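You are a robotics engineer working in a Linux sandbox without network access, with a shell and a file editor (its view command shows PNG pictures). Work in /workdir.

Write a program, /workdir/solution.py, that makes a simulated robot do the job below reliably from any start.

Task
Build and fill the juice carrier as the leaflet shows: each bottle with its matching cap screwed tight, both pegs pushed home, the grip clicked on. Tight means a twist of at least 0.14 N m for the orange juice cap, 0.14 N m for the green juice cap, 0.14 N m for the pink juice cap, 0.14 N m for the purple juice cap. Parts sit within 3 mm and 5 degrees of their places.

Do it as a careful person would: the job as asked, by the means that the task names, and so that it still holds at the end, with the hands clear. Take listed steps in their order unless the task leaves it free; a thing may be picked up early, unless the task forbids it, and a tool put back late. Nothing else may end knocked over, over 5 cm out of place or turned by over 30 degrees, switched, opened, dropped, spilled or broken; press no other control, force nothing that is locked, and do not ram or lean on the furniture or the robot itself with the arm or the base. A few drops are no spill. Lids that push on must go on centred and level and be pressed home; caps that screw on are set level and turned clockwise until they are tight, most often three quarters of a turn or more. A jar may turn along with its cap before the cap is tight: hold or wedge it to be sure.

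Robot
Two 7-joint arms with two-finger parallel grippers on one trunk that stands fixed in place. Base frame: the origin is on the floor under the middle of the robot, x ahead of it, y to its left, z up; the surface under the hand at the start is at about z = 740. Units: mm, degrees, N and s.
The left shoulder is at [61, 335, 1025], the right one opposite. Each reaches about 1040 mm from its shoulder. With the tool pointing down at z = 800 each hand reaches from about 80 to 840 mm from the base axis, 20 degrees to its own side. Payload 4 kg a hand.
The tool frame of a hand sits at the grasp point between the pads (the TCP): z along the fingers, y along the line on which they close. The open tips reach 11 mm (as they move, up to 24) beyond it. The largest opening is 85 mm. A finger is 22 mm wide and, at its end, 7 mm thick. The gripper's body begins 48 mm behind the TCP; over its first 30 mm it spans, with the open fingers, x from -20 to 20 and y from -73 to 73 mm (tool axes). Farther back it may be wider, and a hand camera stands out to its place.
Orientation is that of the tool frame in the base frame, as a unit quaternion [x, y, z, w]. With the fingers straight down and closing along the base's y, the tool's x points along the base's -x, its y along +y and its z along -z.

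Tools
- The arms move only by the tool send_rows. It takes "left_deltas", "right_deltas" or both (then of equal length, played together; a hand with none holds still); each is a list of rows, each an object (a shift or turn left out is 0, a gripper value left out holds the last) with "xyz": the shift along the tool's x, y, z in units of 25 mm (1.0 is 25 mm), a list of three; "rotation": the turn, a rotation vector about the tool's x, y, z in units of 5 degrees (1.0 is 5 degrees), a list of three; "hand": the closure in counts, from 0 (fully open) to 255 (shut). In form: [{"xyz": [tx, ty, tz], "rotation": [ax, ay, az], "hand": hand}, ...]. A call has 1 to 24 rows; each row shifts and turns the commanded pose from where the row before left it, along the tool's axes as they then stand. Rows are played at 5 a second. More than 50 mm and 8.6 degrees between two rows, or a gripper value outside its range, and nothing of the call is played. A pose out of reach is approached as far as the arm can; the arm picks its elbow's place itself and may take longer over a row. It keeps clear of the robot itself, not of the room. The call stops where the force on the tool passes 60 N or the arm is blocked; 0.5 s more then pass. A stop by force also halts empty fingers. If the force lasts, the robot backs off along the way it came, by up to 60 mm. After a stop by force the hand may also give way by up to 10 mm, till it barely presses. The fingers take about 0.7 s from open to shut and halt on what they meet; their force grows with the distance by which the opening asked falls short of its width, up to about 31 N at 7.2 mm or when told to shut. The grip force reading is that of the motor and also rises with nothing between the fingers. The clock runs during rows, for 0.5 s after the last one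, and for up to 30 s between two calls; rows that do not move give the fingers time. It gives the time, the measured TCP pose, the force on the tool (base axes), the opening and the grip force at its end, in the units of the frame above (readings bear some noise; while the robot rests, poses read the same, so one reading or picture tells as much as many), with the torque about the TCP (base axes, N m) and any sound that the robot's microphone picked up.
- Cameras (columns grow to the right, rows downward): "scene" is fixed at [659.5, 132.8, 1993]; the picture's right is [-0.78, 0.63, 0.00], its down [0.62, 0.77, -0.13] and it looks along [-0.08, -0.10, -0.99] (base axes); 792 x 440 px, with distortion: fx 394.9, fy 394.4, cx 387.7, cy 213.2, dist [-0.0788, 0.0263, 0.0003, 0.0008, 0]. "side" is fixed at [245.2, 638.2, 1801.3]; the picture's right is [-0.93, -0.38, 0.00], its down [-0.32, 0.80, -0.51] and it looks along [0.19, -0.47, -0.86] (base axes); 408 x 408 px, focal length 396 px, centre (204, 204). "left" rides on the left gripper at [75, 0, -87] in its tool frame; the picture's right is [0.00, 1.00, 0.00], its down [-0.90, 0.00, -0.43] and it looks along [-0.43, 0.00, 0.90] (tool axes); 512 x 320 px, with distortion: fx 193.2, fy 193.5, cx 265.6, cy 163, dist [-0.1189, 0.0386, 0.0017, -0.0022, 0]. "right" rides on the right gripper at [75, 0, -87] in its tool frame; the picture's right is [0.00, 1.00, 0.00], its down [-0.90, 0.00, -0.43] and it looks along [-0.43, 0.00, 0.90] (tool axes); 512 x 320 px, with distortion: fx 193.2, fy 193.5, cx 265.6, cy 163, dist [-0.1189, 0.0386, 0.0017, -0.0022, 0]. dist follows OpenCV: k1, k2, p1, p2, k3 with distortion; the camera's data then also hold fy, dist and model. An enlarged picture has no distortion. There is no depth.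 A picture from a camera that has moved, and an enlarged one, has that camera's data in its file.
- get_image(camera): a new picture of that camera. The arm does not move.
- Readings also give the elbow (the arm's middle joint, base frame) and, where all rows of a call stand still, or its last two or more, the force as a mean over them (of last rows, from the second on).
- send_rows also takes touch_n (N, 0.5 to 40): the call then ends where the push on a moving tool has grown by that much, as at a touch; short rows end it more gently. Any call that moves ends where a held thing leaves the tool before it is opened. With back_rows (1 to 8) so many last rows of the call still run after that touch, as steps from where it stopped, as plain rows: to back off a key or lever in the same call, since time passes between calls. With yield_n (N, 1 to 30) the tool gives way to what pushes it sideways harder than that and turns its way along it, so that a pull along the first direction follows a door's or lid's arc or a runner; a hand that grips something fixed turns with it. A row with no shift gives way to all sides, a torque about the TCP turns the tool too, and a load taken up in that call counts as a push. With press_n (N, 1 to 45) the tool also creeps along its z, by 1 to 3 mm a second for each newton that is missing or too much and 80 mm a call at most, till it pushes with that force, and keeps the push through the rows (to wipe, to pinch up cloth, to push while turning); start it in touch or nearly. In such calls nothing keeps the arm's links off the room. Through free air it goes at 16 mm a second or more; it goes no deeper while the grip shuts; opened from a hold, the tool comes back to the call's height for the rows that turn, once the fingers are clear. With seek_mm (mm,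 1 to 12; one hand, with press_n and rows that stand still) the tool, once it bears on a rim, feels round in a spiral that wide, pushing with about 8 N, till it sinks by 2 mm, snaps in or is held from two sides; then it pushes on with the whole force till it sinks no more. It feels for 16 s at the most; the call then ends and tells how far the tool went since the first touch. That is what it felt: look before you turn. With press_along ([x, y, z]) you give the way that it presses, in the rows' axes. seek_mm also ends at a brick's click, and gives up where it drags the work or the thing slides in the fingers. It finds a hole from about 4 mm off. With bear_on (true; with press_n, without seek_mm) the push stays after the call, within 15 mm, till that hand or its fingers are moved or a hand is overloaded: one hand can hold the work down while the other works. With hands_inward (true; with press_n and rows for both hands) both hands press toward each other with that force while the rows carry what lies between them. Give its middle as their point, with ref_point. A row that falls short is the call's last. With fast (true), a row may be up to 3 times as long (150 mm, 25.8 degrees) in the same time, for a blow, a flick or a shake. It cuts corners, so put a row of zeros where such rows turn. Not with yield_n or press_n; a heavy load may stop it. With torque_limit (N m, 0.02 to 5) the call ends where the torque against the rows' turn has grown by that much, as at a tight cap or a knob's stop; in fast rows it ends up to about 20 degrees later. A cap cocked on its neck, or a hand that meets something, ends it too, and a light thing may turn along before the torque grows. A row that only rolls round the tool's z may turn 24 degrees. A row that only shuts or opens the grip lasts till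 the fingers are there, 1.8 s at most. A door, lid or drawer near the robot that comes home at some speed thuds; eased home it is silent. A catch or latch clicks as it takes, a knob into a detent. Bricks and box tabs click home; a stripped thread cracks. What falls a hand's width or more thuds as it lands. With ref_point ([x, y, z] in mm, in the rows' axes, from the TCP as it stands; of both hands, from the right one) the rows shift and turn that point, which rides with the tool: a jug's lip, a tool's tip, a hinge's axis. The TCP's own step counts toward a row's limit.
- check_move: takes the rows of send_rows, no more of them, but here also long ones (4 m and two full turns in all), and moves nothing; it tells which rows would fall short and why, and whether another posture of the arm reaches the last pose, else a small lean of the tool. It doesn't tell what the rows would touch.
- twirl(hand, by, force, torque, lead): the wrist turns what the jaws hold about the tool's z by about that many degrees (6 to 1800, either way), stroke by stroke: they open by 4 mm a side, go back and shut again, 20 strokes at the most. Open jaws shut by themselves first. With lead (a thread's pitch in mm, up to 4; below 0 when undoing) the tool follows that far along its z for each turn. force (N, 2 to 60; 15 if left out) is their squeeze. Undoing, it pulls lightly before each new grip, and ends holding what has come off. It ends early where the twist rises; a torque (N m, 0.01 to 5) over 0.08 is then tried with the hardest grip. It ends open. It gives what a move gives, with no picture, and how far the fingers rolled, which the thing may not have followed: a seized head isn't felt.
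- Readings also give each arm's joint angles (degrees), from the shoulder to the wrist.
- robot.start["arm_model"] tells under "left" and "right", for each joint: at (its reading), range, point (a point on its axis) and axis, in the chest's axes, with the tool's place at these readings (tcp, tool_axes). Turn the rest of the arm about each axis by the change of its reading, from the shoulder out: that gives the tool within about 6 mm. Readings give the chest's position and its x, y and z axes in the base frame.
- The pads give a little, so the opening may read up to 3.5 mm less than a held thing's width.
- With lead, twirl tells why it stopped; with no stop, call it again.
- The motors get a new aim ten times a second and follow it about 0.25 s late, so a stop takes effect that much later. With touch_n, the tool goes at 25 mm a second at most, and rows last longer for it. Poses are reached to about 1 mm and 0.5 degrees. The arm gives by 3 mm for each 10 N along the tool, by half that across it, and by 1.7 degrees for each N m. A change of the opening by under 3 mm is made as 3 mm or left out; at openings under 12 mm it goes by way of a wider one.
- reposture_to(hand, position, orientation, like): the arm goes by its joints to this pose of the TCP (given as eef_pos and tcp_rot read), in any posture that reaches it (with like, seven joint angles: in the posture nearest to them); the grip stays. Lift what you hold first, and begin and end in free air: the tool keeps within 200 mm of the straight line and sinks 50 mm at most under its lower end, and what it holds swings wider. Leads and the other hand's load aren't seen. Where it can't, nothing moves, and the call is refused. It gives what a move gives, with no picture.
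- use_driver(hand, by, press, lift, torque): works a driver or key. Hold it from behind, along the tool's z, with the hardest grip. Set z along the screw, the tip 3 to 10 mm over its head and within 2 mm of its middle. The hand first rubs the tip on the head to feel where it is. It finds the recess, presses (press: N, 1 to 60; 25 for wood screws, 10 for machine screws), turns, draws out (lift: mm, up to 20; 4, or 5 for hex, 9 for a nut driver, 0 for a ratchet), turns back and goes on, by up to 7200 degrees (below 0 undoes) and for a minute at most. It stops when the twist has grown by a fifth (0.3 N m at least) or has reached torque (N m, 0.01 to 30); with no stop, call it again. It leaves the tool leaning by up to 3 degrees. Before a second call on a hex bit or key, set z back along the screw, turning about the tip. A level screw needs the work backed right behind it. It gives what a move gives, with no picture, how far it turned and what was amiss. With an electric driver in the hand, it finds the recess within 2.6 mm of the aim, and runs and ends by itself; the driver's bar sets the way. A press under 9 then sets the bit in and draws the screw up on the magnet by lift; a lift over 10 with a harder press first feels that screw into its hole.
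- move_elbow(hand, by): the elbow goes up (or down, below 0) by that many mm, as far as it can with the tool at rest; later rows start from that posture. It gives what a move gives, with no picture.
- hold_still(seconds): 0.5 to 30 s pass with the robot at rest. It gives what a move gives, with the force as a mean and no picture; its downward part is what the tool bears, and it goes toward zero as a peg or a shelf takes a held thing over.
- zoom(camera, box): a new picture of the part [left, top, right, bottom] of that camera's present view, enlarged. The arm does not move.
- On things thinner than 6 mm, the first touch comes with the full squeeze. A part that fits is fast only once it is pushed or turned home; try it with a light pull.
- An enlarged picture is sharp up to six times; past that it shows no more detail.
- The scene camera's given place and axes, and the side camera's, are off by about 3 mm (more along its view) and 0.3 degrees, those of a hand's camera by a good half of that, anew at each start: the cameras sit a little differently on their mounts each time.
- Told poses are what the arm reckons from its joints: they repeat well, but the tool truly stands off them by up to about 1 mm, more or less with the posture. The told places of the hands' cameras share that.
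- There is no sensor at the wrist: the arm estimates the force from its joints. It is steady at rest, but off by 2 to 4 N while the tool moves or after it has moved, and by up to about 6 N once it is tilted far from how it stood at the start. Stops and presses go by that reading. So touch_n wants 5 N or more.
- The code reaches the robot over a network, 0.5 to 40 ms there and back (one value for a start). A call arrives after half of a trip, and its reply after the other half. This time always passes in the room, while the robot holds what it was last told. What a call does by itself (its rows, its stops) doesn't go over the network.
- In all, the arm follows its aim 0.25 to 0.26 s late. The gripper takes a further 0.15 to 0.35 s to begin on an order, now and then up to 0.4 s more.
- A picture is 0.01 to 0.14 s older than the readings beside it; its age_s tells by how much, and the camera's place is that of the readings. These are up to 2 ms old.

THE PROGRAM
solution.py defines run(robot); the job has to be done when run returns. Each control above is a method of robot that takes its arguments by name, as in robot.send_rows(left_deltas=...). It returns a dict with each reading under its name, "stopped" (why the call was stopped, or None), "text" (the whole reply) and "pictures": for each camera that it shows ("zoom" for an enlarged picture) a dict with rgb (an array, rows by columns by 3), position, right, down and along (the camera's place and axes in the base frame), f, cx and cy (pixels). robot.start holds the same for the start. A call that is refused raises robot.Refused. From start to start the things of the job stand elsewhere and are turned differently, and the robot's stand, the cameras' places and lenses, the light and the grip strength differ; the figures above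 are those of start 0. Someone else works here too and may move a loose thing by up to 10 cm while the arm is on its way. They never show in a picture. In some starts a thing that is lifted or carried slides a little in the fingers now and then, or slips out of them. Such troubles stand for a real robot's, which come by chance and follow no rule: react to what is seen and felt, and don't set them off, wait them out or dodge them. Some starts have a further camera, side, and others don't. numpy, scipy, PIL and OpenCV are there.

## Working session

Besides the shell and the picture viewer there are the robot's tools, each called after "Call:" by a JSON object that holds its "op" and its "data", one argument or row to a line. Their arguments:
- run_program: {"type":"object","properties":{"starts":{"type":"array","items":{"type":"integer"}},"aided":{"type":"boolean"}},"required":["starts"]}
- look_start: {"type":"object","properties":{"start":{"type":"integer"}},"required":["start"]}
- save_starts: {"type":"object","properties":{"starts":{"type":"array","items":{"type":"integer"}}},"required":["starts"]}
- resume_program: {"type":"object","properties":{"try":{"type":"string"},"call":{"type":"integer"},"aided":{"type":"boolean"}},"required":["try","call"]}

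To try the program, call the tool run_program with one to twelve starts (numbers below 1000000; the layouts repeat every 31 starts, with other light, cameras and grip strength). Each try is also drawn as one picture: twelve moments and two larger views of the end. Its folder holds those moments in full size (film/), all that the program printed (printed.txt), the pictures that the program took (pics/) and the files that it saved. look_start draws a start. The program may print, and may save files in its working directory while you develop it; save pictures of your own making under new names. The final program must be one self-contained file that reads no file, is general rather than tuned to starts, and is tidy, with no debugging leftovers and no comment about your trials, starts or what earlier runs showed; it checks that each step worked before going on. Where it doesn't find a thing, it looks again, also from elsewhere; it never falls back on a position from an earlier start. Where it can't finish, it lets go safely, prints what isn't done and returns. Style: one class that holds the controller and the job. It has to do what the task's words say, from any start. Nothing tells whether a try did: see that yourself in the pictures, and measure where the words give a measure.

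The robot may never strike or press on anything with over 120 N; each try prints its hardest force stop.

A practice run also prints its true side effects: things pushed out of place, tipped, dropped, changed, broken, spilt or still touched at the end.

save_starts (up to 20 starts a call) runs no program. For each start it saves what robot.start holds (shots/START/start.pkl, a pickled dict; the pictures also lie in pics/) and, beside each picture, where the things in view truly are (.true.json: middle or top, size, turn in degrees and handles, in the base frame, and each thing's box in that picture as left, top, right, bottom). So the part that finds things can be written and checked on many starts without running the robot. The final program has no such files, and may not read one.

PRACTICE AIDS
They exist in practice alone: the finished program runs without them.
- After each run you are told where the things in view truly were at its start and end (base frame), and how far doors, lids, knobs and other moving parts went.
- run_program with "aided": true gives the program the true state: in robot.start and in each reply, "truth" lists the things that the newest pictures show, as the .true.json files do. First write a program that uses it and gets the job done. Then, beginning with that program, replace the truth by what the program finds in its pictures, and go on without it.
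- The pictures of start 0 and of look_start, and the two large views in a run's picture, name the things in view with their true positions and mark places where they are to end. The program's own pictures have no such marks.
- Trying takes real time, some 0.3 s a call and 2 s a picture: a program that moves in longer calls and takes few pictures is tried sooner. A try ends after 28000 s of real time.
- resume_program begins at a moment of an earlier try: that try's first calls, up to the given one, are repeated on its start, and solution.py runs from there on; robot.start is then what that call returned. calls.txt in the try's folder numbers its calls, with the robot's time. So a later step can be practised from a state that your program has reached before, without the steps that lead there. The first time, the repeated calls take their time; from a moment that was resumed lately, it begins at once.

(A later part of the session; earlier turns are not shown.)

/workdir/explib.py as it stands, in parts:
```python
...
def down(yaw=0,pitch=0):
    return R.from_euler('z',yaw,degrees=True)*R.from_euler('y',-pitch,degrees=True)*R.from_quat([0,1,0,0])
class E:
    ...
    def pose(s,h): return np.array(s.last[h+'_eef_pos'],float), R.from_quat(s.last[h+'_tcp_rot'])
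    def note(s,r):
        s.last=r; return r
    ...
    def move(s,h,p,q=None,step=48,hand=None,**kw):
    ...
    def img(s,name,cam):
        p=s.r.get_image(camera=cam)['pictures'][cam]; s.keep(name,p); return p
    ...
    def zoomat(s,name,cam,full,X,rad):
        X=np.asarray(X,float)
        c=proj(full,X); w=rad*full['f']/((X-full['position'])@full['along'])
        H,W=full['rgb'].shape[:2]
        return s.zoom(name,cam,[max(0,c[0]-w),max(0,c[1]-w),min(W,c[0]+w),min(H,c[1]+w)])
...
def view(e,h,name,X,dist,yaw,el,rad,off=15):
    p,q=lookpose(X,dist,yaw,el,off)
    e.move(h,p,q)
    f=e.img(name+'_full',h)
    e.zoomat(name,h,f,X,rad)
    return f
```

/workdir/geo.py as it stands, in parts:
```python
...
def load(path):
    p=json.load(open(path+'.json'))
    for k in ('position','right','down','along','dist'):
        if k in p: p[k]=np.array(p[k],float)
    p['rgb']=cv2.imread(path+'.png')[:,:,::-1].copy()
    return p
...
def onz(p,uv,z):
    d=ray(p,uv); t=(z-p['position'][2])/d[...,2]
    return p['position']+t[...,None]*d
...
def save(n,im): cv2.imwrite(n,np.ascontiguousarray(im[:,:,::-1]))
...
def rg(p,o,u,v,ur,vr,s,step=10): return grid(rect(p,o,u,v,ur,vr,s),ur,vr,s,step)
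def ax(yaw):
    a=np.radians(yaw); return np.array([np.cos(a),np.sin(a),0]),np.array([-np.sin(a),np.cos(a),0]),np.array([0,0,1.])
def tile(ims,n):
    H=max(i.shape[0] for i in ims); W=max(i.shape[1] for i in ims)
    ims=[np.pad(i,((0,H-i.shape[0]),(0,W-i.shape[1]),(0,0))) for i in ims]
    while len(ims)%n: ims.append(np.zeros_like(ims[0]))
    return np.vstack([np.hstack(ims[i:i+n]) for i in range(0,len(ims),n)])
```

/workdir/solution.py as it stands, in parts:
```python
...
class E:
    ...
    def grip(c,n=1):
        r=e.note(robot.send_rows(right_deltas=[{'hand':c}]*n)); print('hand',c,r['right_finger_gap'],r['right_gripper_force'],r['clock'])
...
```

View /workdir/tmp/a.png

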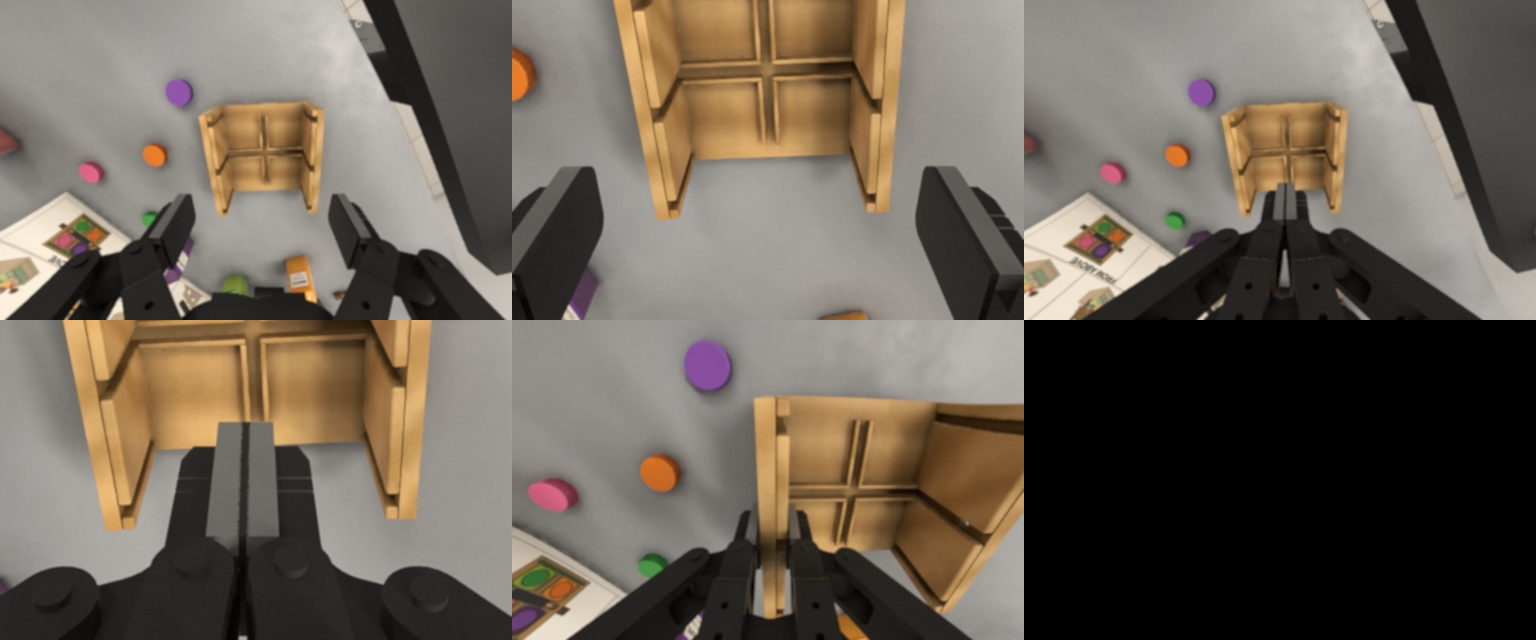

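```bash
cd /workdir; cat explib.py > solution.py; cat >> solution.py <<'EOF'
def run(robot):
    e=E(robot)
    h='left'
    log=[]
    cp,cq=e.pose(h)
    def go(p,q,n=1,tail=0,**kw):
        nonlocal cp,cq
        p=np.array(p,float)
        rv=(cq.inv()*q).as_rotvec(degrees=True)
        n=int(max(n,np.ceil(np.linalg.norm(p-cp)/48),np.ceil(np.linalg.norm(rv)/8.3)))
        rows=[{'xyz':list((cq*R.from_rotvec(rv*i/n,degrees=True)).inv().apply((p-cp)/n)/25),'rotation':list(rv/n/5)} for i in range(n)]+[{}]*tail
        r=e.note(robot.send_rows(left_deltas=rows,**kw)); cp,cq=p,q
        mp,mq=e.pose(h)
        log.append((p,q.as_quat(),mp,mq.as_quat(),r['left_joint angles'],r['left_wrist_force']))
    P=np.array([400,60,900.]); Q=down(90)
    go(P,Q,tail=2)
    for i in range(16): go(P+[0.25*i,0,0],Q,tail=1)
    for i in range(16): go(P+[3.75,0.25*i,0],Q,tail=1)
    for i in range(12): go(P+[3.75,3.75,0],down(90+0.15*i),tail=1)
    for i in range(12): go(P+[3.75,3.75,0],R.from_euler('x',0.15*i,degrees=True)*down(90),tail=1)
    for i in range(12): go(P+[0,0,-2*i],Q,tail=1)
    pickle.dump(log,open('log.pkl','wb'))
EOF
```

```text
(no output)
```

Call:
{"op": "run_program", "data": {
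  "starts": [0]
}}

```text
start 0: the program ran to its end; ended at 65 s after 69 calls; force stops 0; side effects: none; picture: runs/008_start0/film.png
truly, at the start (base frame, mm): carrier base middle [422.0, -170.0, 779.0], turned -35.0 degrees; plain slat middle [633.0, 298.0, 767.0], turned -101.0 degrees; green slat middle [598.0, 304.0, 767.0], turned -101.0 degrees; plain slat middle [702.0, 284.0, 767.0], turned -101.0 degrees; green slat middle [667.0, 291.0, 767.0], turned -101.0 degrees; cross divider middle [736.0, 278.0, 782.0], turned -101.0 degrees; handle board middle [775.0, 270.0, 844.0], turned -101.0 degrees; locking peg middle [556.0, 567.0, 748.0], turned 132.0 degrees; locking peg middle [511.0, 270.0, 748.0], turned -5.0 degrees; mango juice bottle middle [533.0, 94.0, 799.0], turned -21.0 degrees; lime juice bottle middle [693.0, 60.0, 799.0], turned -17.0 degrees; guava juice bottle middle [769.0, -467.0, 799.0], turned 80.0 degrees; grape juice bottle middle [690.0, -120.0, 799.0], turned 160.0 degrees; orange juice cap middle [571.0, -277.0, 747.0], turned -49.0 degrees; green juice cap middle [694.0, -192.0, 747.0], turned 100.0 degrees; pink juice cap middle [697.0, -333.0, 747.0], turned 83.0 degrees
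truly, at the end (base frame, mm): carrier base middle [422.0, -170.0, 779.0], turned -35.0 degrees; plain slat middle [633.0, 298.0, 767.0], turned -101.0 degrees; green slat middle [598.0, 304.0, 767.0], turned -101.0 degrees; plain slat middle [702.0, 284.0, 767.0], turned -101.0 degrees; green slat middle [667.0, 291.0, 767.0], turned -101.0 degrees; cross divider middle [736.0, 278.0, 782.0], turned -101.0 degrees; handle board middle [775.0, 270.0, 844.0], turned -101.0 degrees; locking peg middle [556.0, 567.0, 748.0], turned 132.0 degrees; locking peg middle [511.0, 270.0, 748.0], turned -5.0 degrees; mango juice bottle middle [533.0, 94.0, 799.0], turned -21.0 degrees; lime juice bottle middle [693.0, 60.0, 799.0], turned -17.0 degrees; guava juice bottle middle [769.0, -467.0, 799.0], turned 80.0 degrees; grape juice bottle middle [690.0, -120.0, 799.0], turned 160.0 degrees; orange juice cap middle [571.0, -277.0, 747.0], turned -49.0 degrees; green juice cap middle [694.0, -192.0, 747.0], turned 100.0 degrees; pink juice cap middle [697.0, -333.0, 747.0], turned 83.0 degrees
```

```bash
cd /workdir; python3 -c "
import pickle,numpy as np,glob
from explib import *
log=pickle.load(open(sorted(glob.glob('runs/*/log.pkl'))[-1],'rb'))
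Q=down(90);P=np.array([400,60,900.])
np.set_printoptions(precision=2,suppress=True)
for p,q,mp,mq,J,F in log:
    print(*np.round(p-P,2),'|',*np.round(mp-P,1),'|',*np.round((R.from_quat(q)*Q.inv()).as_rotvec(degrees=True),2),'|',*np.round((R.from_quat(mq)*Q.inv()).as_rotvec(degrees=True),1))
"
```

```text
0.0 0.0 0.0 | 0.4 0.1 -0.3 | 0.0 0.0 0.0 | 0.1 0.1 0.2
0.0 0.0 0.0 | 0.5 0.1 -0.1 | 0.0 0.0 0.0 | 0.1 0.1 0.2
0.25 0.0 0.0 | 0.5 0.1 -0.2 | 0.0 0.0 0.0 | 0.1 0.1 0.2
0.5 0.0 0.0 | 0.5 0.1 -0.1 | 0.0 0.0 0.0 | 0.1 0.1 0.2
0.75 0.0 0.0 | 0.5 0.1 -0.1 | 0.0 0.0 0.0 | 0.1 0.1 0.2
1.0 0.0 0.0 | 0.9 -0.3 -0.1 | 0.0 0.0 0.0 | 0.1 0.1 0.2
1.25 0.0 0.0 | 0.9 -0.3 0.1 | 0.0 0.0 0.0 | 0.1 0.1 0.2
1.5 0.0 0.0 | 0.9 -0.3 0.0 | 0.0 0.0 0.0 | 0.1 0.1 0.2
1.75 0.0 0.0 | 0.9 -0.3 0.0 | 0.0 0.0 0.0 | 0.1 0.1 0.2
2.0 0.0 0.0 | 2.4 -0.1 0.0 | 0.0 0.0 0.0 | 0.1 0.1 0.2
2.25 0.0 0.0 | 2.4 -0.1 0.1 | 0.0 0.0 0.0 | 0.1 0.1 0.2
2.5 0.0 0.0 | 2.4 -0.1 0.0 | 0.0 0.0 0.0 | 0.1 0.1 0.2
2.75 0.0 0.0 | 2.4 -0.1 0.0 | 0.0 0.0 0.0 | 0.1 0.1 0.2
3.0 0.0 0.0 | 2.4 -0.1 0.0 | 0.0 0.0 0.0 | 0.1 0.1 0.2
3.25 0.0 0.0 | 2.4 -0.1 0.0 | 0.0 0.0 0.0 | 0.1 0.1 0.2
3.5 0.0 0.0 | 2.9 -0.7 0.2 | 0.0 0.0 0.0 | 0.1 0.1 0.2
3.75 0.0 0.0 | 2.9 -0.7 0.2 | 0.0 0.0 0.0 | 0.1 0.1 0.2
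3.75 0.0 0.0 | 2.9 -0.7 0.2 | 0.0 0.0 0.0 | 0.1 0.1 0.2
3.75 0.25 0.0 | 3.5 0.0 0.2 | 0.0 0.0 0.0 | 0.1 0.1 0.2
3.75 0.5 0.0 | 3.4 -0.1 0.2 | 0.0 0.0 0.0 | 0.1 0.1 0.2
3.75 0.75 0.0 | 3.4 -0.1 0.2 | 0.0 0.0 0.0 | 0.1 0.1 0.2
3.75 1.0 0.0 | 2.9 0.8 0.3 | 0.0 0.0 0.0 | 0.1 0.1 0.2
3.75 1.25 0.0 | 2.9 0.8 0.2 | 0.0 0.0 0.0 | 0.1 0.1 0.2
3.75 1.5 0.0 | 2.9 0.8 0.2 | 0.0 0.0 0.0 | 0.1 0.1 0.2
3.75 1.75 0.0 | 3.7 1.5 0.1 | 0.0 0.0 0.0 | 0.1 0.1 0.2
3.75 2.0 0.0 | 3.7 1.4 0.1 | 0.0 0.0 0.0 | 0.1 0.1 0.2
3.75 2.25 0.0 | 3.7 1.5 0.1 | 0.0 0.0 0.0 | 0.1 0.1 0.2
3.75 2.5 0.0 | 3.7 1.4 0.1 | 0.0 0.0 0.0 | 0.1 0.1 0.2
3.75 2.75 0.0 | 3.7 1.4 0.1 | 0.0 0.0 0.0 | 0.1 0.1 0.2
3.75 3.0 0.0 | 3.7 1.5 0.1 | 0.0 0.0 0.0 | 0.1 0.1 0.2
3.75 3.25 0.0 | 2.6 2.3 0.2 | 0.0 0.0 0.0 | 0.1 0.1 0.2
3.75 3.5 0.0 | 3.4 2.9 0.3 | 0.0 0.0 0.0 | 0.1 0.1 0.2
3.75 3.75 0.0 | 3.4 2.9 0.3 | 0.0 0.0 0.0 | 0.1 0.1 0.2
3.75 3.75 0.0 | 3.4 2.9 0.3 | 0.0 0.0 0.0 | 0.1 0.1 0.2
3.75 3.75 0.0 | 3.3 2.9 0.3 | 0.0 0.0 0.15 | 0.1 0.1 0.2
3.75 3.75 0.0 | 3.4 2.9 0.3 | 0.0 0.0 0.3 | 0.1 0.1 0.2
3.75 3.75 0.0 | 3.3 2.9 0.3 | 0.0 0.0 0.45 | 0.0 0.2 0.6
3.75 3.75 0.0 | 3.3 2.9 0.3 | 0.0 0.0 0.6 | 0.0 0.2 0.6
3.75 3.75 0.0 | 3.3 2.9 0.3 | 0.0 0.0 0.75 | 0.0 0.2 0.6
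3.75 3.75 0.0 | 3.3 2.9 0.3 | 0.0 0.0 0.9 | 0.0 0.2 0.6
3.75 3.75 0.0 | 3.3 2.9 0.3 | 0.0 0.0 1.05 | 0.0 0.2 1.1
3.75 3.75 0.0 | 3.3 2.9 0.3 | 0.0 0.0 1.2 | 0.0 0.2 1.1
3.75 3.75 0.0 | 3.3 2.9 0.3 | 0.0 0.0 1.35 | 0.0 0.2 1.1
3.75 3.75 0.0 | 3.3 2.9 0.3 | 0.0 0.0 1.5 | 0.0 0.2 1.6
3.75 3.75 0.0 | 3.3 2.9 0.3 | 0.0 0.0 1.65 | 0.0 0.2 1.6
3.75 3.75 0.0 | 3.3 2.9 0.3 | 0.0 0.0 0.0 | 0.0 0.2 0.2
3.75 3.75 0.0 | 3.3 2.9 0.3 | 0.15 0.0 0.0 | 0.0 0.2 0.2
3.75 3.75 0.0 | 3.3 2.9 0.3 | 0.3 0.0 0.0 | 0.0 0.2 0.2
3.75 3.75 0.0 | 3.3 2.8 0.3 | 0.45 0.0 0.0 | 0.4 -0.2 0.1
3.75 3.75 0.0 | 3.3 2.8 0.4 | 0.6 0.0 0.0 | 0.4 -0.2 0.1
3.75 3.75 0.0 | 3.3 2.7 0.3 | 0.75 0.0 0.0 | 0.7 0.2 0.2
3.75 3.75 0.0 | 3.3 2.8 0.3 | 0.9 0.0 0.0 | 0.7 0.2 0.2
3.75 3.75 0.0 | 3.2 2.7 0.4 | 1.05 0.0 0.0 | 1.1 -0.1 0.0
3.75 3.75 0.0 | 3.3 2.7 0.4 | 1.2 0.0 0.0 | 1.1 -0.1 0.1
3.75 3.75 0.0 | 3.3 2.7 0.3 | 1.35 0.0 0.0 | 1.1 -0.1 0.1
3.75 3.75 0.0 | 3.4 2.5 0.4 | 1.5 0.0 0.0 | 1.4 0.2 0.0
3.75 3.75 0.0 | 3.2 2.5 0.3 | 1.65 0.0 0.0 | 1.8 -0.0 0.2
0.0 0.0 0.0 | -1.0 -0.8 0.2 | 0.0 0.0 0.0 | 0.2 0.2 0.0
0.0 0.0 -2.0 | -1.0 -0.9 -2.2 | 0.0 0.0 0.0 | 0.2 0.2 0.0
0.0 0.0 -4.0 | -0.9 -0.9 -4.1 | 0.0 0.0 0.0 | 0.2 0.2 0.0
0.0 0.0 -6.0 | -1.0 -0.8 -6.1 | 0.0 0.0 0.0 | 0.2 0.2 0.0
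0.0 0.0 -8.0 | -0.7 -1.1 -7.4 | 0.0 0.0 0.0 | 0.2 0.2 0.0
0.0 0.0 -10.0 | -0.9 -1.1 -10.2 | 0.0 0.0 0.0 | 0.3 0.2 0.0
0.0 0.0 -12.0 | -0.9 -1.1 -12.5 | 0.0 0.0 0.0 | 0.3 0.2 0.0
0.0 0.0 -14.0 | -0.6 -1.3 -13.7 | 0.0 0.0 0.0 | 0.2 0.2 0.0
0.0 0.0 -16.0 | -0.7 -1.3 -15.9 | 0.0 0.0 0.0 | 0.2 0.2 0.0
0.0 0.0 -18.0 | -0.9 -1.2 -17.8 | 0.0 0.0 0.0 | 0.2 0.2 0.0
0.0 0.0 -20.0 | -0.6 -1.3 -20.2 | 0.0 0.0 0.0 | 0.3 0.2 0.0
0.0 0.0 -22.0 | -0.5 -1.2 -22.3 | 0.0 0.0 0.0 | 0.2 0.2 0.0
```

```bash
cd /workdir; cat explib.py > solution.py; cat >> solution.py <<'EOF'
def run(robot):
    e=E(robot)
    T={t['name']:t for t in robot.start['truth']}
    c=np.array(T['cross divider']['centre']); yaw=T['cross divider']['yaw']+180
    n=np.array([np.cos(np.radians(yaw-90)),np.sin(np.radians(yaw-90)),0])
    e.move('right',[400,-300,1050],down(0))
    e.move('left',[450,250,1060],down(yaw))
    X=c-50*n; X[2]=765
    f=view(e,'left','r0',X,330,yaw,65,75,20)
    e.zoomat('r0b','left',f,c+20*n-[0,0,20],35)
    f=view(e,'left','r1',X,330,yaw,20,90,10)
    e.move('left',[400,150,1060],down(yaw))
    # gripper silhouettes
    e.move('left',[430,120,1000],down(0),hand=215)
    e.move('right',[300,-330,1000],down(60))
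    e.move('right',[430,-170,1060],down(90,75))
    f=e.img('g0_full','right'); e.zoomat('g0','right',f,[430,120,1070],125)
    e.move('left',[430,120,1000],down(90))
    f=e.img('g1_full','right'); e.zoomat('g1','right',f,[430,120,1070],125)
    print(e.pose('left'))
EOF
```

```text
(no output)
```

Call:
{"op": "run_program", "data": {
  "starts": [4],
  "aided": true
}}

```text
start 4: the program ran to its end; ended at 21 s after 18 calls; force stops 0; side effects: none; picture: runs/009_start4/film.png
truly, at the start (base frame, mm): carrier base middle [621.0, 45.0, 779.0], turned -133.0 degrees; plain slat middle [512.0, 263.0, 767.0], turned -96.0 degrees; green slat middle [478.0, 267.0, 767.0], turned -96.0 degrees; plain slat middle [582.0, 256.0, 767.0], turned -96.0 degrees; green slat middle [547.0, 260.0, 767.0], turned -96.0 degrees; cross divider middle [617.0, 253.0, 782.0], turned -96.0 degrees; handle board middle [657.0, 248.0, 844.0], turned -96.0 degrees; locking peg middle [812.0, 329.0, 748.0], turned -2.0 degrees; locking peg middle [527.0, 434.0, 748.0], turned 2.0 degrees; mango juice bottle middle [591.0, -102.0, 799.0], turned -87.0 degrees; lime juice bottle middle [387.0, -142.0, 799.0], turned 122.0 degrees; guava juice bottle middle [783.0, 76.0, 799.0], turned 172.0 degrees; grape juice bottle middle [589.0, -396.0, 799.0], turned 117.0 degrees; orange juice cap middle [762.0, -395.0, 747.0], turned -52.0 degrees; green juice cap middle [663.0, -169.0, 747.0], turned 28.0 degrees; pink juice cap middle [555.0, -212.0, 747.0], turned 103.0 degrees
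truly, at the end (base frame, mm): carrier base middle [621.0, 45.0, 779.0], turned -133.0 degrees; plain slat middle [512.0, 263.0, 767.0], turned -96.0 degrees; green slat middle [478.0, 267.0, 767.0], turned -96.0 degrees; plain slat middle [582.0, 256.0, 767.0], turned -96.0 degrees; green slat middle [547.0, 260.0, 767.0], turned -96.0 degrees; cross divider middle [617.0, 253.0, 782.0], turned -96.0 degrees; handle board middle [657.0, 248.0, 844.0], turned -96.0 degrees; locking peg middle [812.0, 329.0, 748.0], turned -2.0 degrees; locking peg middle [527.0, 434.0, 748.0], turned 2.0 degrees; mango juice bottle middle [591.0, -102.0, 799.0], turned -87.0 degrees; lime juice bottle middle [387.0, -142.0, 799.0], turned 122.0 degrees; guava juice bottle middle [783.0, 76.0, 799.0], turned 172.0 degrees; grape juice bottle middle [589.0, -396.0, 799.0], turned 117.0 degrees; orange juice cap middle [762.0, -395.0, 747.0], turned -52.0 degrees; green juice cap middle [663.0, -169.0, 747.0], turned 28.0 degrees; pink juice cap middle [555.0, -212.0, 747.0], turned 103.0 degrees
right to [ 400 -300 1050] err [-0.3  0.1  0.5] 0.34 F [-0.4, -1.5, 1.0] gap 85.1 t 1.2 J [-48.7, 12.6, -64.3, 99.1, 11.8, 75.3, 161.9] []
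left to [ 450  250 1060] err [-0.1 -0.7  0. ] 0.11 F [1.5, -0.3, 1.1] gap 85.1 t 3.9 J [2.9, 13.0, -10.9, 89.4, 2.5, 77.9, 82.0] []
left to [548.   74.7 896. ] err [0.9 0.4 0.9] 0.12 F [1.5, -1.2, -1.2] gap 85.1 t 5.7 J [44.3, 61.5, -2.6, 49.0, 35.5, 100.5, 46.4] []
left to [ 564.8  234.5 1002.4] err [ 0.4 -0.8 -1.2] 0.15 F [0.6, 0.7, 0.0] gap 85.1 t 8.1 J [8.7, 31.9, -13.8, 73.3, 17.4, 78.6, 71.4] []
left to [ 400  150 1060] err [-0.2  1.3  1.1] 0.2 F [1.5, -0.1, -0.3] gap 85.1 t 10.4 J [10.7, 11.6, -20.8, 91.5, 4.2, 77.5, 64.0] []
left to [ 430  120 1000] err [-0.5  0.1 -0.3] 0.49 F [0.7, 0.4, 0.1] gap 13.7 t 13.8 J [5.4, 22.1, -34.1, 92.0, 13.0, 70.1, 137.6] []
right to [ 300 -330 1000] err [-0.8  0.1 -0.6] 0.26 F [-0.5, -1.1, -0.6] gap 85.1 t 15.9 J [-66.4, 47.5, -119.5, 120.3, 40.1, 88.4, 175.1] []
right to [ 430 -170 1060] err [-15.1 -20.3  -7.9] 10.27 F [0.4, -1.5, 0.2] gap 85.1 t 18.3 J [-22.3, 112.2, -175.2, 115.4, 71.3, 109.2, 175.5] []
left to [ 430  120 1000] err [-0.7 -0.3 -0.4] 0.27 F [0.9, 0.6, 0.4] gap 13.7 t 21.1 J [17.8, 19.4, -15.7, 92.6, 5.3, 68.9, 55.4] []
(array([429.3, 119.7, 999.6]), Rotation.from_matrix(array([[-0.00141042, -0.99999001, -0.00424126],
                            [-0.999998  ,  0.00141642, -0.00141042],
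                            [ 0.00141642,  0.00423926, -0.99999001]])))
```

```bash
cd /workdir; python3 -c "
from geo import *
import glob
d=sorted(glob.glob('runs/*_start4'))[-1]
L=lambda n: load(d+'/'+n)
up=lambda im: cv2.resize(im[::-1,::-1],None,fx=1.5,fy=1.5,interpolation=cv2.INTER_CUBIC)
g=lambda im:(255*(im/255.)**0.6).astype(np.uint8)
o=[430,120,1000]
save('tmp/a.png',tile([g(up(L('r0')['rgb'])),g(up(L('r1')['rgb'])),g(rg(L('g0'),o,[1,0,0],[0,0,-1],(-130,130),(-200,30),2.1,20)),g(rg(L('g1'),o,[1,0,0],[0,0,-1],(-130,130),(-200,30),2.1,20))],2))
"
```

```text
(no output)
```

View /workdir/tmp/a.png

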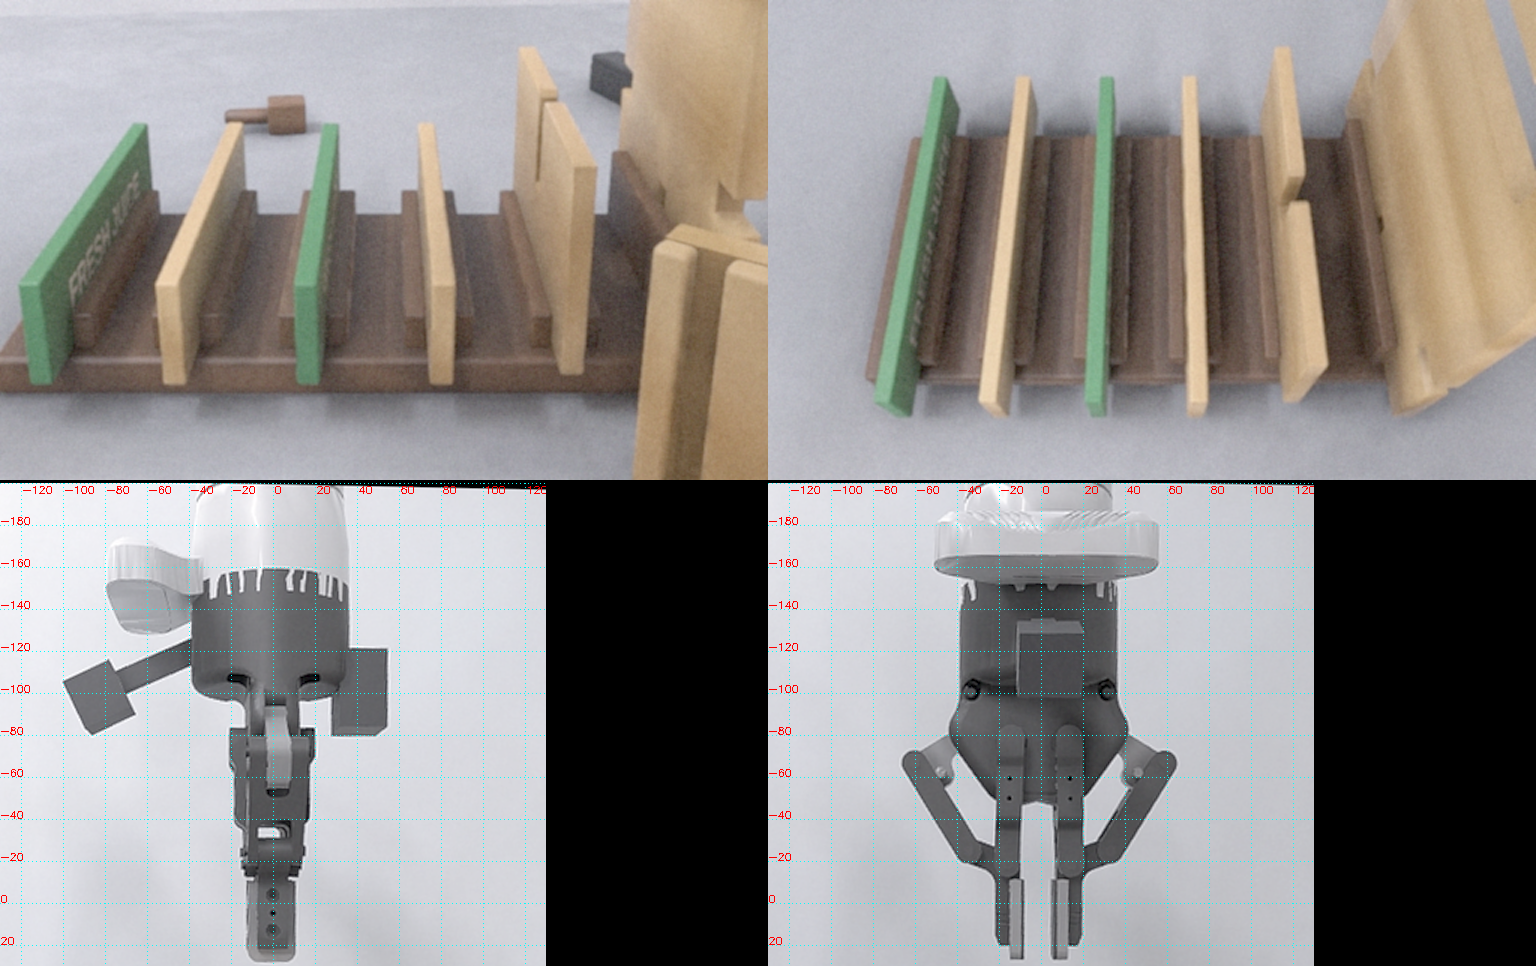

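```bash
cd /workdir; python3 -c "
from geo import *
L=lambda n: load('runs/009_start4/'+n)
g=lambda im:(255*(im/255.)**0.55).astype(np.uint8)
x,y,z=ax(-6); o=np.array([617,253,740.])
a=g(rg(L('r1'),o+20*z,x,-y,(-160,60),(-70,70),3.6,10))
b=g(rg(L('r0'),o-45*y,x,-z,(-160,60),(-65,5),3.6,10))
b2=g(rg(L('r0b'),o-45*y,x,-z,(-30,65),(-60,5),8,5))
c=rg(load('shots/2/pics/000_scene'),[0,0,897],[0,-1,0],[-1,0,0],(-600,600),(-300,150),0.65,100)
save('tmp/a.png',tile([a,b2,b,c],2)[:830])
for i,uvs in ((1,[(680,232),(790,215),(673,40),(600,0)]),(0,[(600,395),(790,232),(100,330),(0,195)])):
    p=load(f'shots/{i}/pics/000_scene'); print([np.round(onz(p,uv,0)) for uv in uvs])
"
```

```text
[array([1253., 1256.,    0.]), array([1455., 1810.,    0.]), array([ 396., 1832.,    0.]), array([  17., 1610.,    0.])]
[array([ 253., 1307.,    0.]), array([-1108.,  1363.,     0.]), array([2026., -517.,    0.]), array([ 2078., -1461.,     0.])]
```

View /workdir/tmp/a.png

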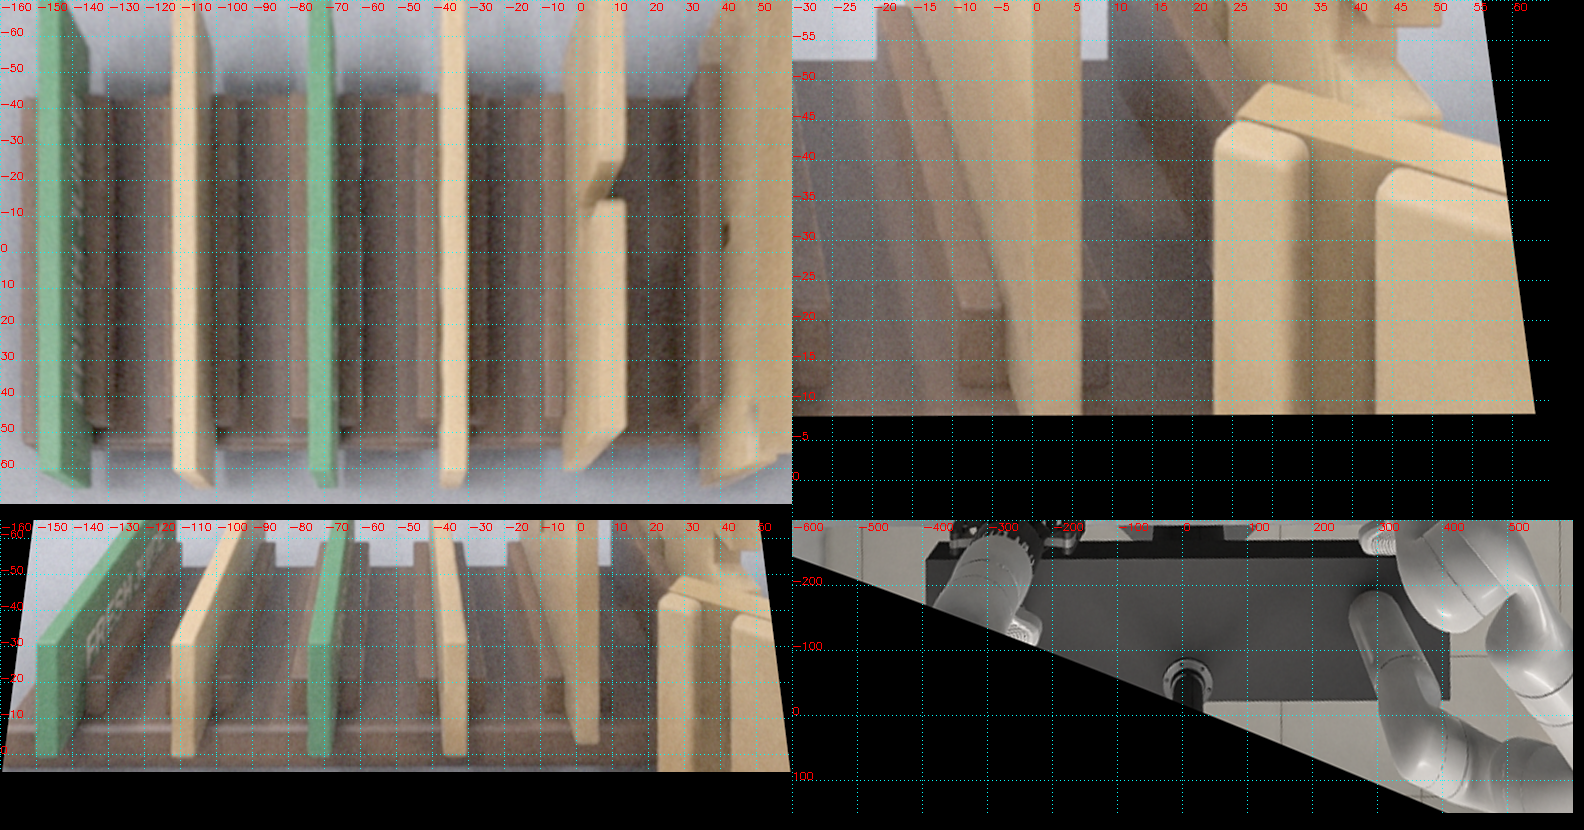

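```bash
cd /workdir
cat > vis.py <<'EOF'
import numpy as np, cv2
from scipy.spatial import ConvexHull
from scipy.spatial.transform import Rotation

X, Y, Z = np.eye(3)

# ---------------------------------------------------------------- frames
def frame(position=(0, 0, 0), yaw=0.0):
    T = np.eye(4)
    T[:3, :3] = Rotation.from_euler("z", yaw, degrees=True).as_matrix()
    T[:3, 3] = position
    return T

def turn(rotvec, about=(0, 0, 0)):
    T = np.eye(4)
    T[:3, :3] = Rotation.from_rotvec(rotvec, degrees=True).as_matrix()
    T[:3, 3] = about - T[:3, :3] @ about
    return T

def apply(T, points):
    return np.asarray(points, float) @ T[:3, :3].T + T[:3, 3]

inv = np.linalg.inv

def yaw_of(T):
    return np.degrees(np.arctan2(T[1, 0] - T[0, 1], T[0, 0] + T[1, 1]))

def rotvec_of(T):
    return Rotation.from_matrix(T[:3, :3]).as_rotvec(degrees=True)

def unit(v):
    return v / np.maximum(np.linalg.norm(v, axis=-1, keepdims=True), 1e-9)

# ---------------------------------------------------------------- shapes
def box(x, y, z):
    return np.array([(a, b, c) for a in x for b in y for c in z], float)

def plate(outline, thickness):
    return np.array([(x, y, z) for x, z in outline for y in (-thickness / 2, thickness / 2)], float)

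def ring(radius, z, half=0.0, n=24):
    a = (np.arange(n) + 0.5) * 2 * np.pi / n
    c, s = np.cos(a), np.sin(a)
    r = radius / np.cos(np.pi / n / 1.5)
    return np.c_[r * c + half * np.sign(c), r * s + half * np.sign(s), np.full(n, z)]

def shape(*pieces, spacing=3.0, bevel=0.5):
    hulls = [ConvexHull(p) for p in pieces]
    planes = [np.unique(h.equations.round(5), axis=0) for h in hulls]
    rows = []
    for k, hull in enumerate(hulls):
        found = []
        for i, neighbours in enumerate(hull.neighbors):
            for j in neighbours[neighbours > i]:
                n1, n2 = hull.equations[i, :3], hull.equations[j, :3]
                if n1 @ n2 > 0.9999:
                    continue
                a, b = hull.points[np.intersect1d(hull.simplices[i], hull.simplices[j])]
                n = max(1, int(np.linalg.norm(b - a) / spacing))
                found += [np.r_[a + (b - a) * (t + 0.5) / n, unit(b - a), n1, n2] for t in range(n)]
        found = np.array(found)
        for other in planes[:k] + planes[k + 1:]:
            found = found[(found[:, :3] @ other[:, :3].T + other[:, 3]).max(1) > 0.4]
        rows.append(found)
    return {"planes": planes, "edges": np.vstack(rows).reshape(-1, 4, 3), "bevel": bevel, "corners": np.vstack(pieces)}

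# ---------------------------------------------------------------- pictures
def as_view(picture):
    view = dict(picture)
    pose = np.eye(4)
    pose[:3, :3] = Rotation.from_matrix(np.c_[picture["right"], picture["down"], picture["along"]]).as_matrix()
    pose[:3, 3] = picture["position"]
    view["pose"] = pose
    rgb = cv2.GaussianBlur(picture["rgb"].astype(np.float32), (0, 0), 1.0)
    r, g, b = np.log(rgb + 25).transpose(2, 0, 1)
    view["tones"] = np.dstack([0.25 * (r + g + b), r - b, 1.2 * g - 0.6 * (r + b)])
    return view

def project(view, points):
    p = apply(inv(view["pose"]), points)
    depth = np.maximum(p[..., 2], 1.0)
    x, y = p[..., 0] / depth, p[..., 1] / depth
    if "dist" in view:
        k1, k2, p1, p2, _ = view["dist"]
        r2 = x * x + y * y
        k = 1 + k1 * r2 + k2 * r2 * r2
        x, y = x * k + 2 * p1 * x * y + p2 * (r2 + 2 * x * x), y * k + p1 * (r2 + 2 * y * y) + 2 * p2 * x * y
    return np.stack([view["cx"] + view["f"] * x, view["cy"] + view.get("fy", view["f"]) * y], -1) - 0.5

def sample(image, uv):
    uv = uv.astype(np.float32)
    return cv2.remap(image, uv[..., 0], uv[..., 1], cv2.INTER_LINEAR, borderMode=cv2.BORDER_REPLICATE)

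def hidden(points, eye, model, pose):
    back = inv(pose)
    start = apply(back, points)
    way = apply(back, eye) - start
    result = np.zeros(len(points), bool)
    for planes in model["planes"]:
        offset, rate = start @ planes[:, :3].T + planes[:, 3], way @ planes[:, :3].T
        t = -offset / np.where(np.abs(rate) < 1e-9, 1e-9, rate)
        enter = np.where(rate <= -1e-9, t, 0).max(1).clip(0)
        leave = np.where(rate > -1e-9, t, 1).min(1).clip(None, 1)
        result |= enter < leave
    return result

def visible_edges(view, model, pose, others=()):
    eye = view["pose"][:3, 3]
    point = apply(pose, model["edges"][:, 0])
    along, n1, n2 = (model["edges"][:, 1:] @ pose[:3, :3].T).transpose(1, 0, 2)
    sight = unit(eye - point)
    f1, f2, bend = (n1 * sight).sum(1), (n2 * sight).sum(1), (n1 * n2).sum(1)
    outline = f1 * f2 <= 0
    keep = (outline | ((f1 > 0.12) & (f2 > 0.12) & (bend < 0.5))) & (np.abs((along * sight).sum(1)) < 0.95)
    outward = unit(n1 + n2)
    across = unit(np.cross(along, sight))
    across *= np.sign((across * outward).sum(1))[:, None]
    point = point + model["bevel"] * (np.where(outline[:, None], across, outward) - (n1 + n2) / (1 + bend)[:, None])
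    point, along, outward = point[keep], along[keep], outward[keep]
    uv = project(view, point)
    height, width = view["rgb"].shape[:2]
    keep = (uv > 3).all(1) & (uv < (width - 4, height - 4)).all(1) & ((point - eye) @ view["pose"][:3, 2] > 20)
    for body, place in [(model, pose), *others]:
        keep[keep] = ~hidden(point[keep] + (0.5 * model["bevel"] + 0.3) * outward[keep], eye, body, place)
    return point[keep], along[keep]

def edge_profiles(view, point, along, reach):
    uv = project(view, point)
    tangent = unit(project(view, point + 0.1 * along) - uv)
    normal = tangent[:, ::-1] * (1, -1)
    steps = np.arange(-reach - 1, reach + 1.1, 0.5)
    line = uv[:, None] + steps[None, :, None] * normal[:, None]
    tones = sum(sample(view["tones"], line + s * tangent[:, None]) for s in (-2, 0, 2)) / 3
    strength = np.linalg.norm(tones[:, 4:] - tones[:, :-4], axis=2) / 2
    return uv, normal, strength

def nearest_peaks(strength, expected, window):
    mid = strength.shape[1] // 2
    left, centre, right = strength[:, :-2], strength[:, 1:-1], strength[:, 2:]
    offset = (np.arange(1, strength.shape[1] - 1) - mid) / 2
    offset = offset + 0.25 * (left - right) / np.minimum(left - 2 * centre + right, -1e-9)
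    worth = np.where((centre >= left) & (centre > right), centre / (centre + 0.03), 0)
    best = (worth * np.exp(-0.5 * ((offset - expected[:, None]) / window).clip(-9, 9) ** 2)).argmax(1)
    rows = np.arange(len(best))
    return np.where(worth[rows, best] > 0, offset[rows, best], mid), worth[rows, best]

def moved(pose, axes, step):
    return axes @ frame(step[:3]) @ turn(step[3:]) @ inv(axes) @ pose

def fit(model, pose, views, spread, axes=None, others=(), tries=3000):
    """Pose at which the model's edges lie on the pictures' edges.

    spread: expected error as shifts (mm) and turns (degrees) in the frame axes.
    """
    axes = pose if axes is None else axes
    spread = np.asarray(spread, float)
    rng = np.random.default_rng(0)
    state = np.zeros(6)
    result = {"pose": pose, "support": 0.0, "matches": [], "count": 0}
    for scatter in (1.0, 0.3, 0.0, 0.0):
        now = moved(pose, axes, state * spread)
        nudges = [moved(pose, axes, (state + 0.01 * e) * spread) @ inv(now) for e in np.eye(6)]
        parts = []
        for view in views:
            point, along = visible_edges(view, model, now, others)
            if len(point):
                uv = project(view, point)
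                flow = np.stack([project(view, apply(n, point)) - uv for n in nudges], 2) / 0.01
                parts.append((view, point, along, flow))
        if sum(len(p[1]) for p in parts) < 12:
            return result
        reach = int(min(70, 6 + 2.5 * scatter * max(np.linalg.norm(p[3], axis=(1, 2)).mean() for p in parts)))
        probes = [edge_profiles(view, point, along, reach) for view, point, along, _ in parts]
        J = np.vstack([np.einsum("nk,nkj->nj", probe[1], part[3]) for probe, part in zip(probes, parts)])
        strength = np.vstack([probe[2] for probe in probes])
        step = np.zeros(6)
        if scatter:
            step = best_step(J, strength, state, scatter, tries, rng)
        for window in (2.0, 1.5, 1.0, 1.0, 1.0):
            found, worth = nearest_peaks(strength, J @ step, window)
            weight = 0.5 * worth ** 2 / (1 + ((found - J @ step) / (0.7 * window)) ** 2) ** 2
            H = J.T @ (J * weight[:, None]) + np.eye(6)
            step = np.linalg.solve(H, J.T @ (weight * found) - state)
        state = state + step
    hit = (np.abs(found - J @ step) < 1.0) & (worth > 0.25)
    cuts = np.cumsum([len(p[1]) for p in parts])[:-1]
    matches = [(part[0], apply(inv(now), part[1]), probe[0] + f[:, None] * probe[1], probe[1], w)
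               for part, probe, f, w in zip(parts, probes, np.split(found, cuts), np.split(weight, cuts))]
    return {"pose": moved(pose, axes, state * spread), "support": hit.mean(), "count": len(hit), "matches": matches,
            "doubt": np.sqrt(np.diag(inv(H))) * spread, "step": state * spread}

def best_step(J, strength, state, scatter, tries, rng):
    pick = rng.permutation(len(J))[:300]
    J, worth = J[pick], (strength / (strength + 0.03))[pick].astype(np.float32)
    mid = worth.shape[1] // 2
    rows = np.arange(len(J))
    steps = np.vstack([np.zeros(6), 1.2 * scatter * rng.standard_normal((tries, 6))])
    size = scatter * np.linalg.norm(J, axis=1).mean()
    for shrink in (0.35, 0.17, 0.08, 0.04, 0.02):
        blur = max(0.7, 0.8 * shrink * size)
        table = cv2.GaussianBlur(cv2.dilate(worth, np.ones((1, 2 * int(blur) + 1))), (0, 1), 1.5 * blur)
        table -= table.mean(1, keepdims=True)
        table[:, [0, -1]] = 0
        index = np.rint(mid + 2 * steps @ J.T).astype(int).clip(0, 2 * mid)
        score = table[rows, index].mean(1) - 0.002 * ((steps + state) ** 2).sum(1)
        elite = steps[np.argsort(-score)[:30]]
        steps = np.vstack([elite, np.repeat(elite, 25, 0) + shrink * scatter * rng.standard_normal((750, 6))])
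    return elite[0]

def draw(view, res, k=0, scale=2):
    im = cv2.resize(view["rgb"], None, fx=scale, fy=scale, interpolation=cv2.INTER_CUBIC).copy()
    for v, P, uv, n, w in res["matches"]:
        if v is view:
            q = project(view, apply(res["pose"], P))
            for a, b, nn, ww in zip(q, uv, n, w):
                ok = abs((a - b) @ nn) < 1 and ww > 0.01
                cv2.circle(im, tuple(int(round(t * 16)) for t in (a + 0.5) * scale - 0.5), 20, (0, 255, 0) if ok else (255, 0, 0), -1, cv2.LINE_AA, 4)
    return im
EOF
cat > t1.py <<'EOF'
from vis import *
import geo, time
def base(wi=63.5,wo=71.5,li=57.5,hy=73,top=78,g0=4.5,g1=58.8,g2=65.8,fl=10,rh=16,ltop=78,bevel=0.7):
    P=[box((-wo,wo),(-hy,hy),(0,fl))]
    for s in (-1,1):
        P.append(box((s*wi,s*wo),(-hy,hy),(fl,top)))
        for t in (-1,1):
            P.append(box((s*li,s*wi),(t*g0,t*g1),(fl,ltop)))
            P.append(box((s*li,s*wi),(t*g2,t*hy),(fl,ltop)))
    return shape(*P,bevel=bevel)
if __name__=='__main__':
    M=base(); ims=[]
    for n in ('b0','b1','b2','b3'):
        v=as_view(geo.load('runs/006_start0/'+n)); t=time.time()
        r=fit(M,frame((422,-170,740),-35),[v],(2,2,2,.5,.5,.5),axes=v['pose'])
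        print(n,r['support'],r['count'],r['step'].round(2),r['doubt'].round(2),r['pose'][:3,3].round(2),round(yaw_of(r['pose']),2),time.time()-t)
        ims.append(draw(v,r,scale=1.5))
    geo.save('tmp/a.png',geo.tile(ims,2))
EOF
python3 t1.py
```

```text
b0 0.5925925925925926 432 [-0.6   1.86 -2.42 -0.36 -0.47 -0.12] [0.82 1.06 0.53 0.27 0.16 0.1 ] [ 422.33 -173.95  743.  ] -35.09 0.08547353744506836
b1 0.7705882352941177 510 [-0.72  0.92 -1.74 -0.38 -0.36 -0.13] [0.71 0.41 0.25 0.1  0.15 0.11] [ 421.11 -172.65  742.91] -35.2 0.0844719409942627
b2 0.7562913907284768 755 [-1.42  1.11 -2.22 -0.18 -0.27 -0.1 ] [0.68 0.7  0.23 0.16 0.14 0.13] [ 424.22 -171.81  742.8 ] -35.14 0.10824012756347656
b3 0.783303730017762 563 [-1.95  0.76 -1.45 -0.34 -0.14  0.02] [0.63 0.65 0.31 0.14 0.13 0.12] [ 423.42 -172.41  742.45] -35.11 0.07593584060668945
```

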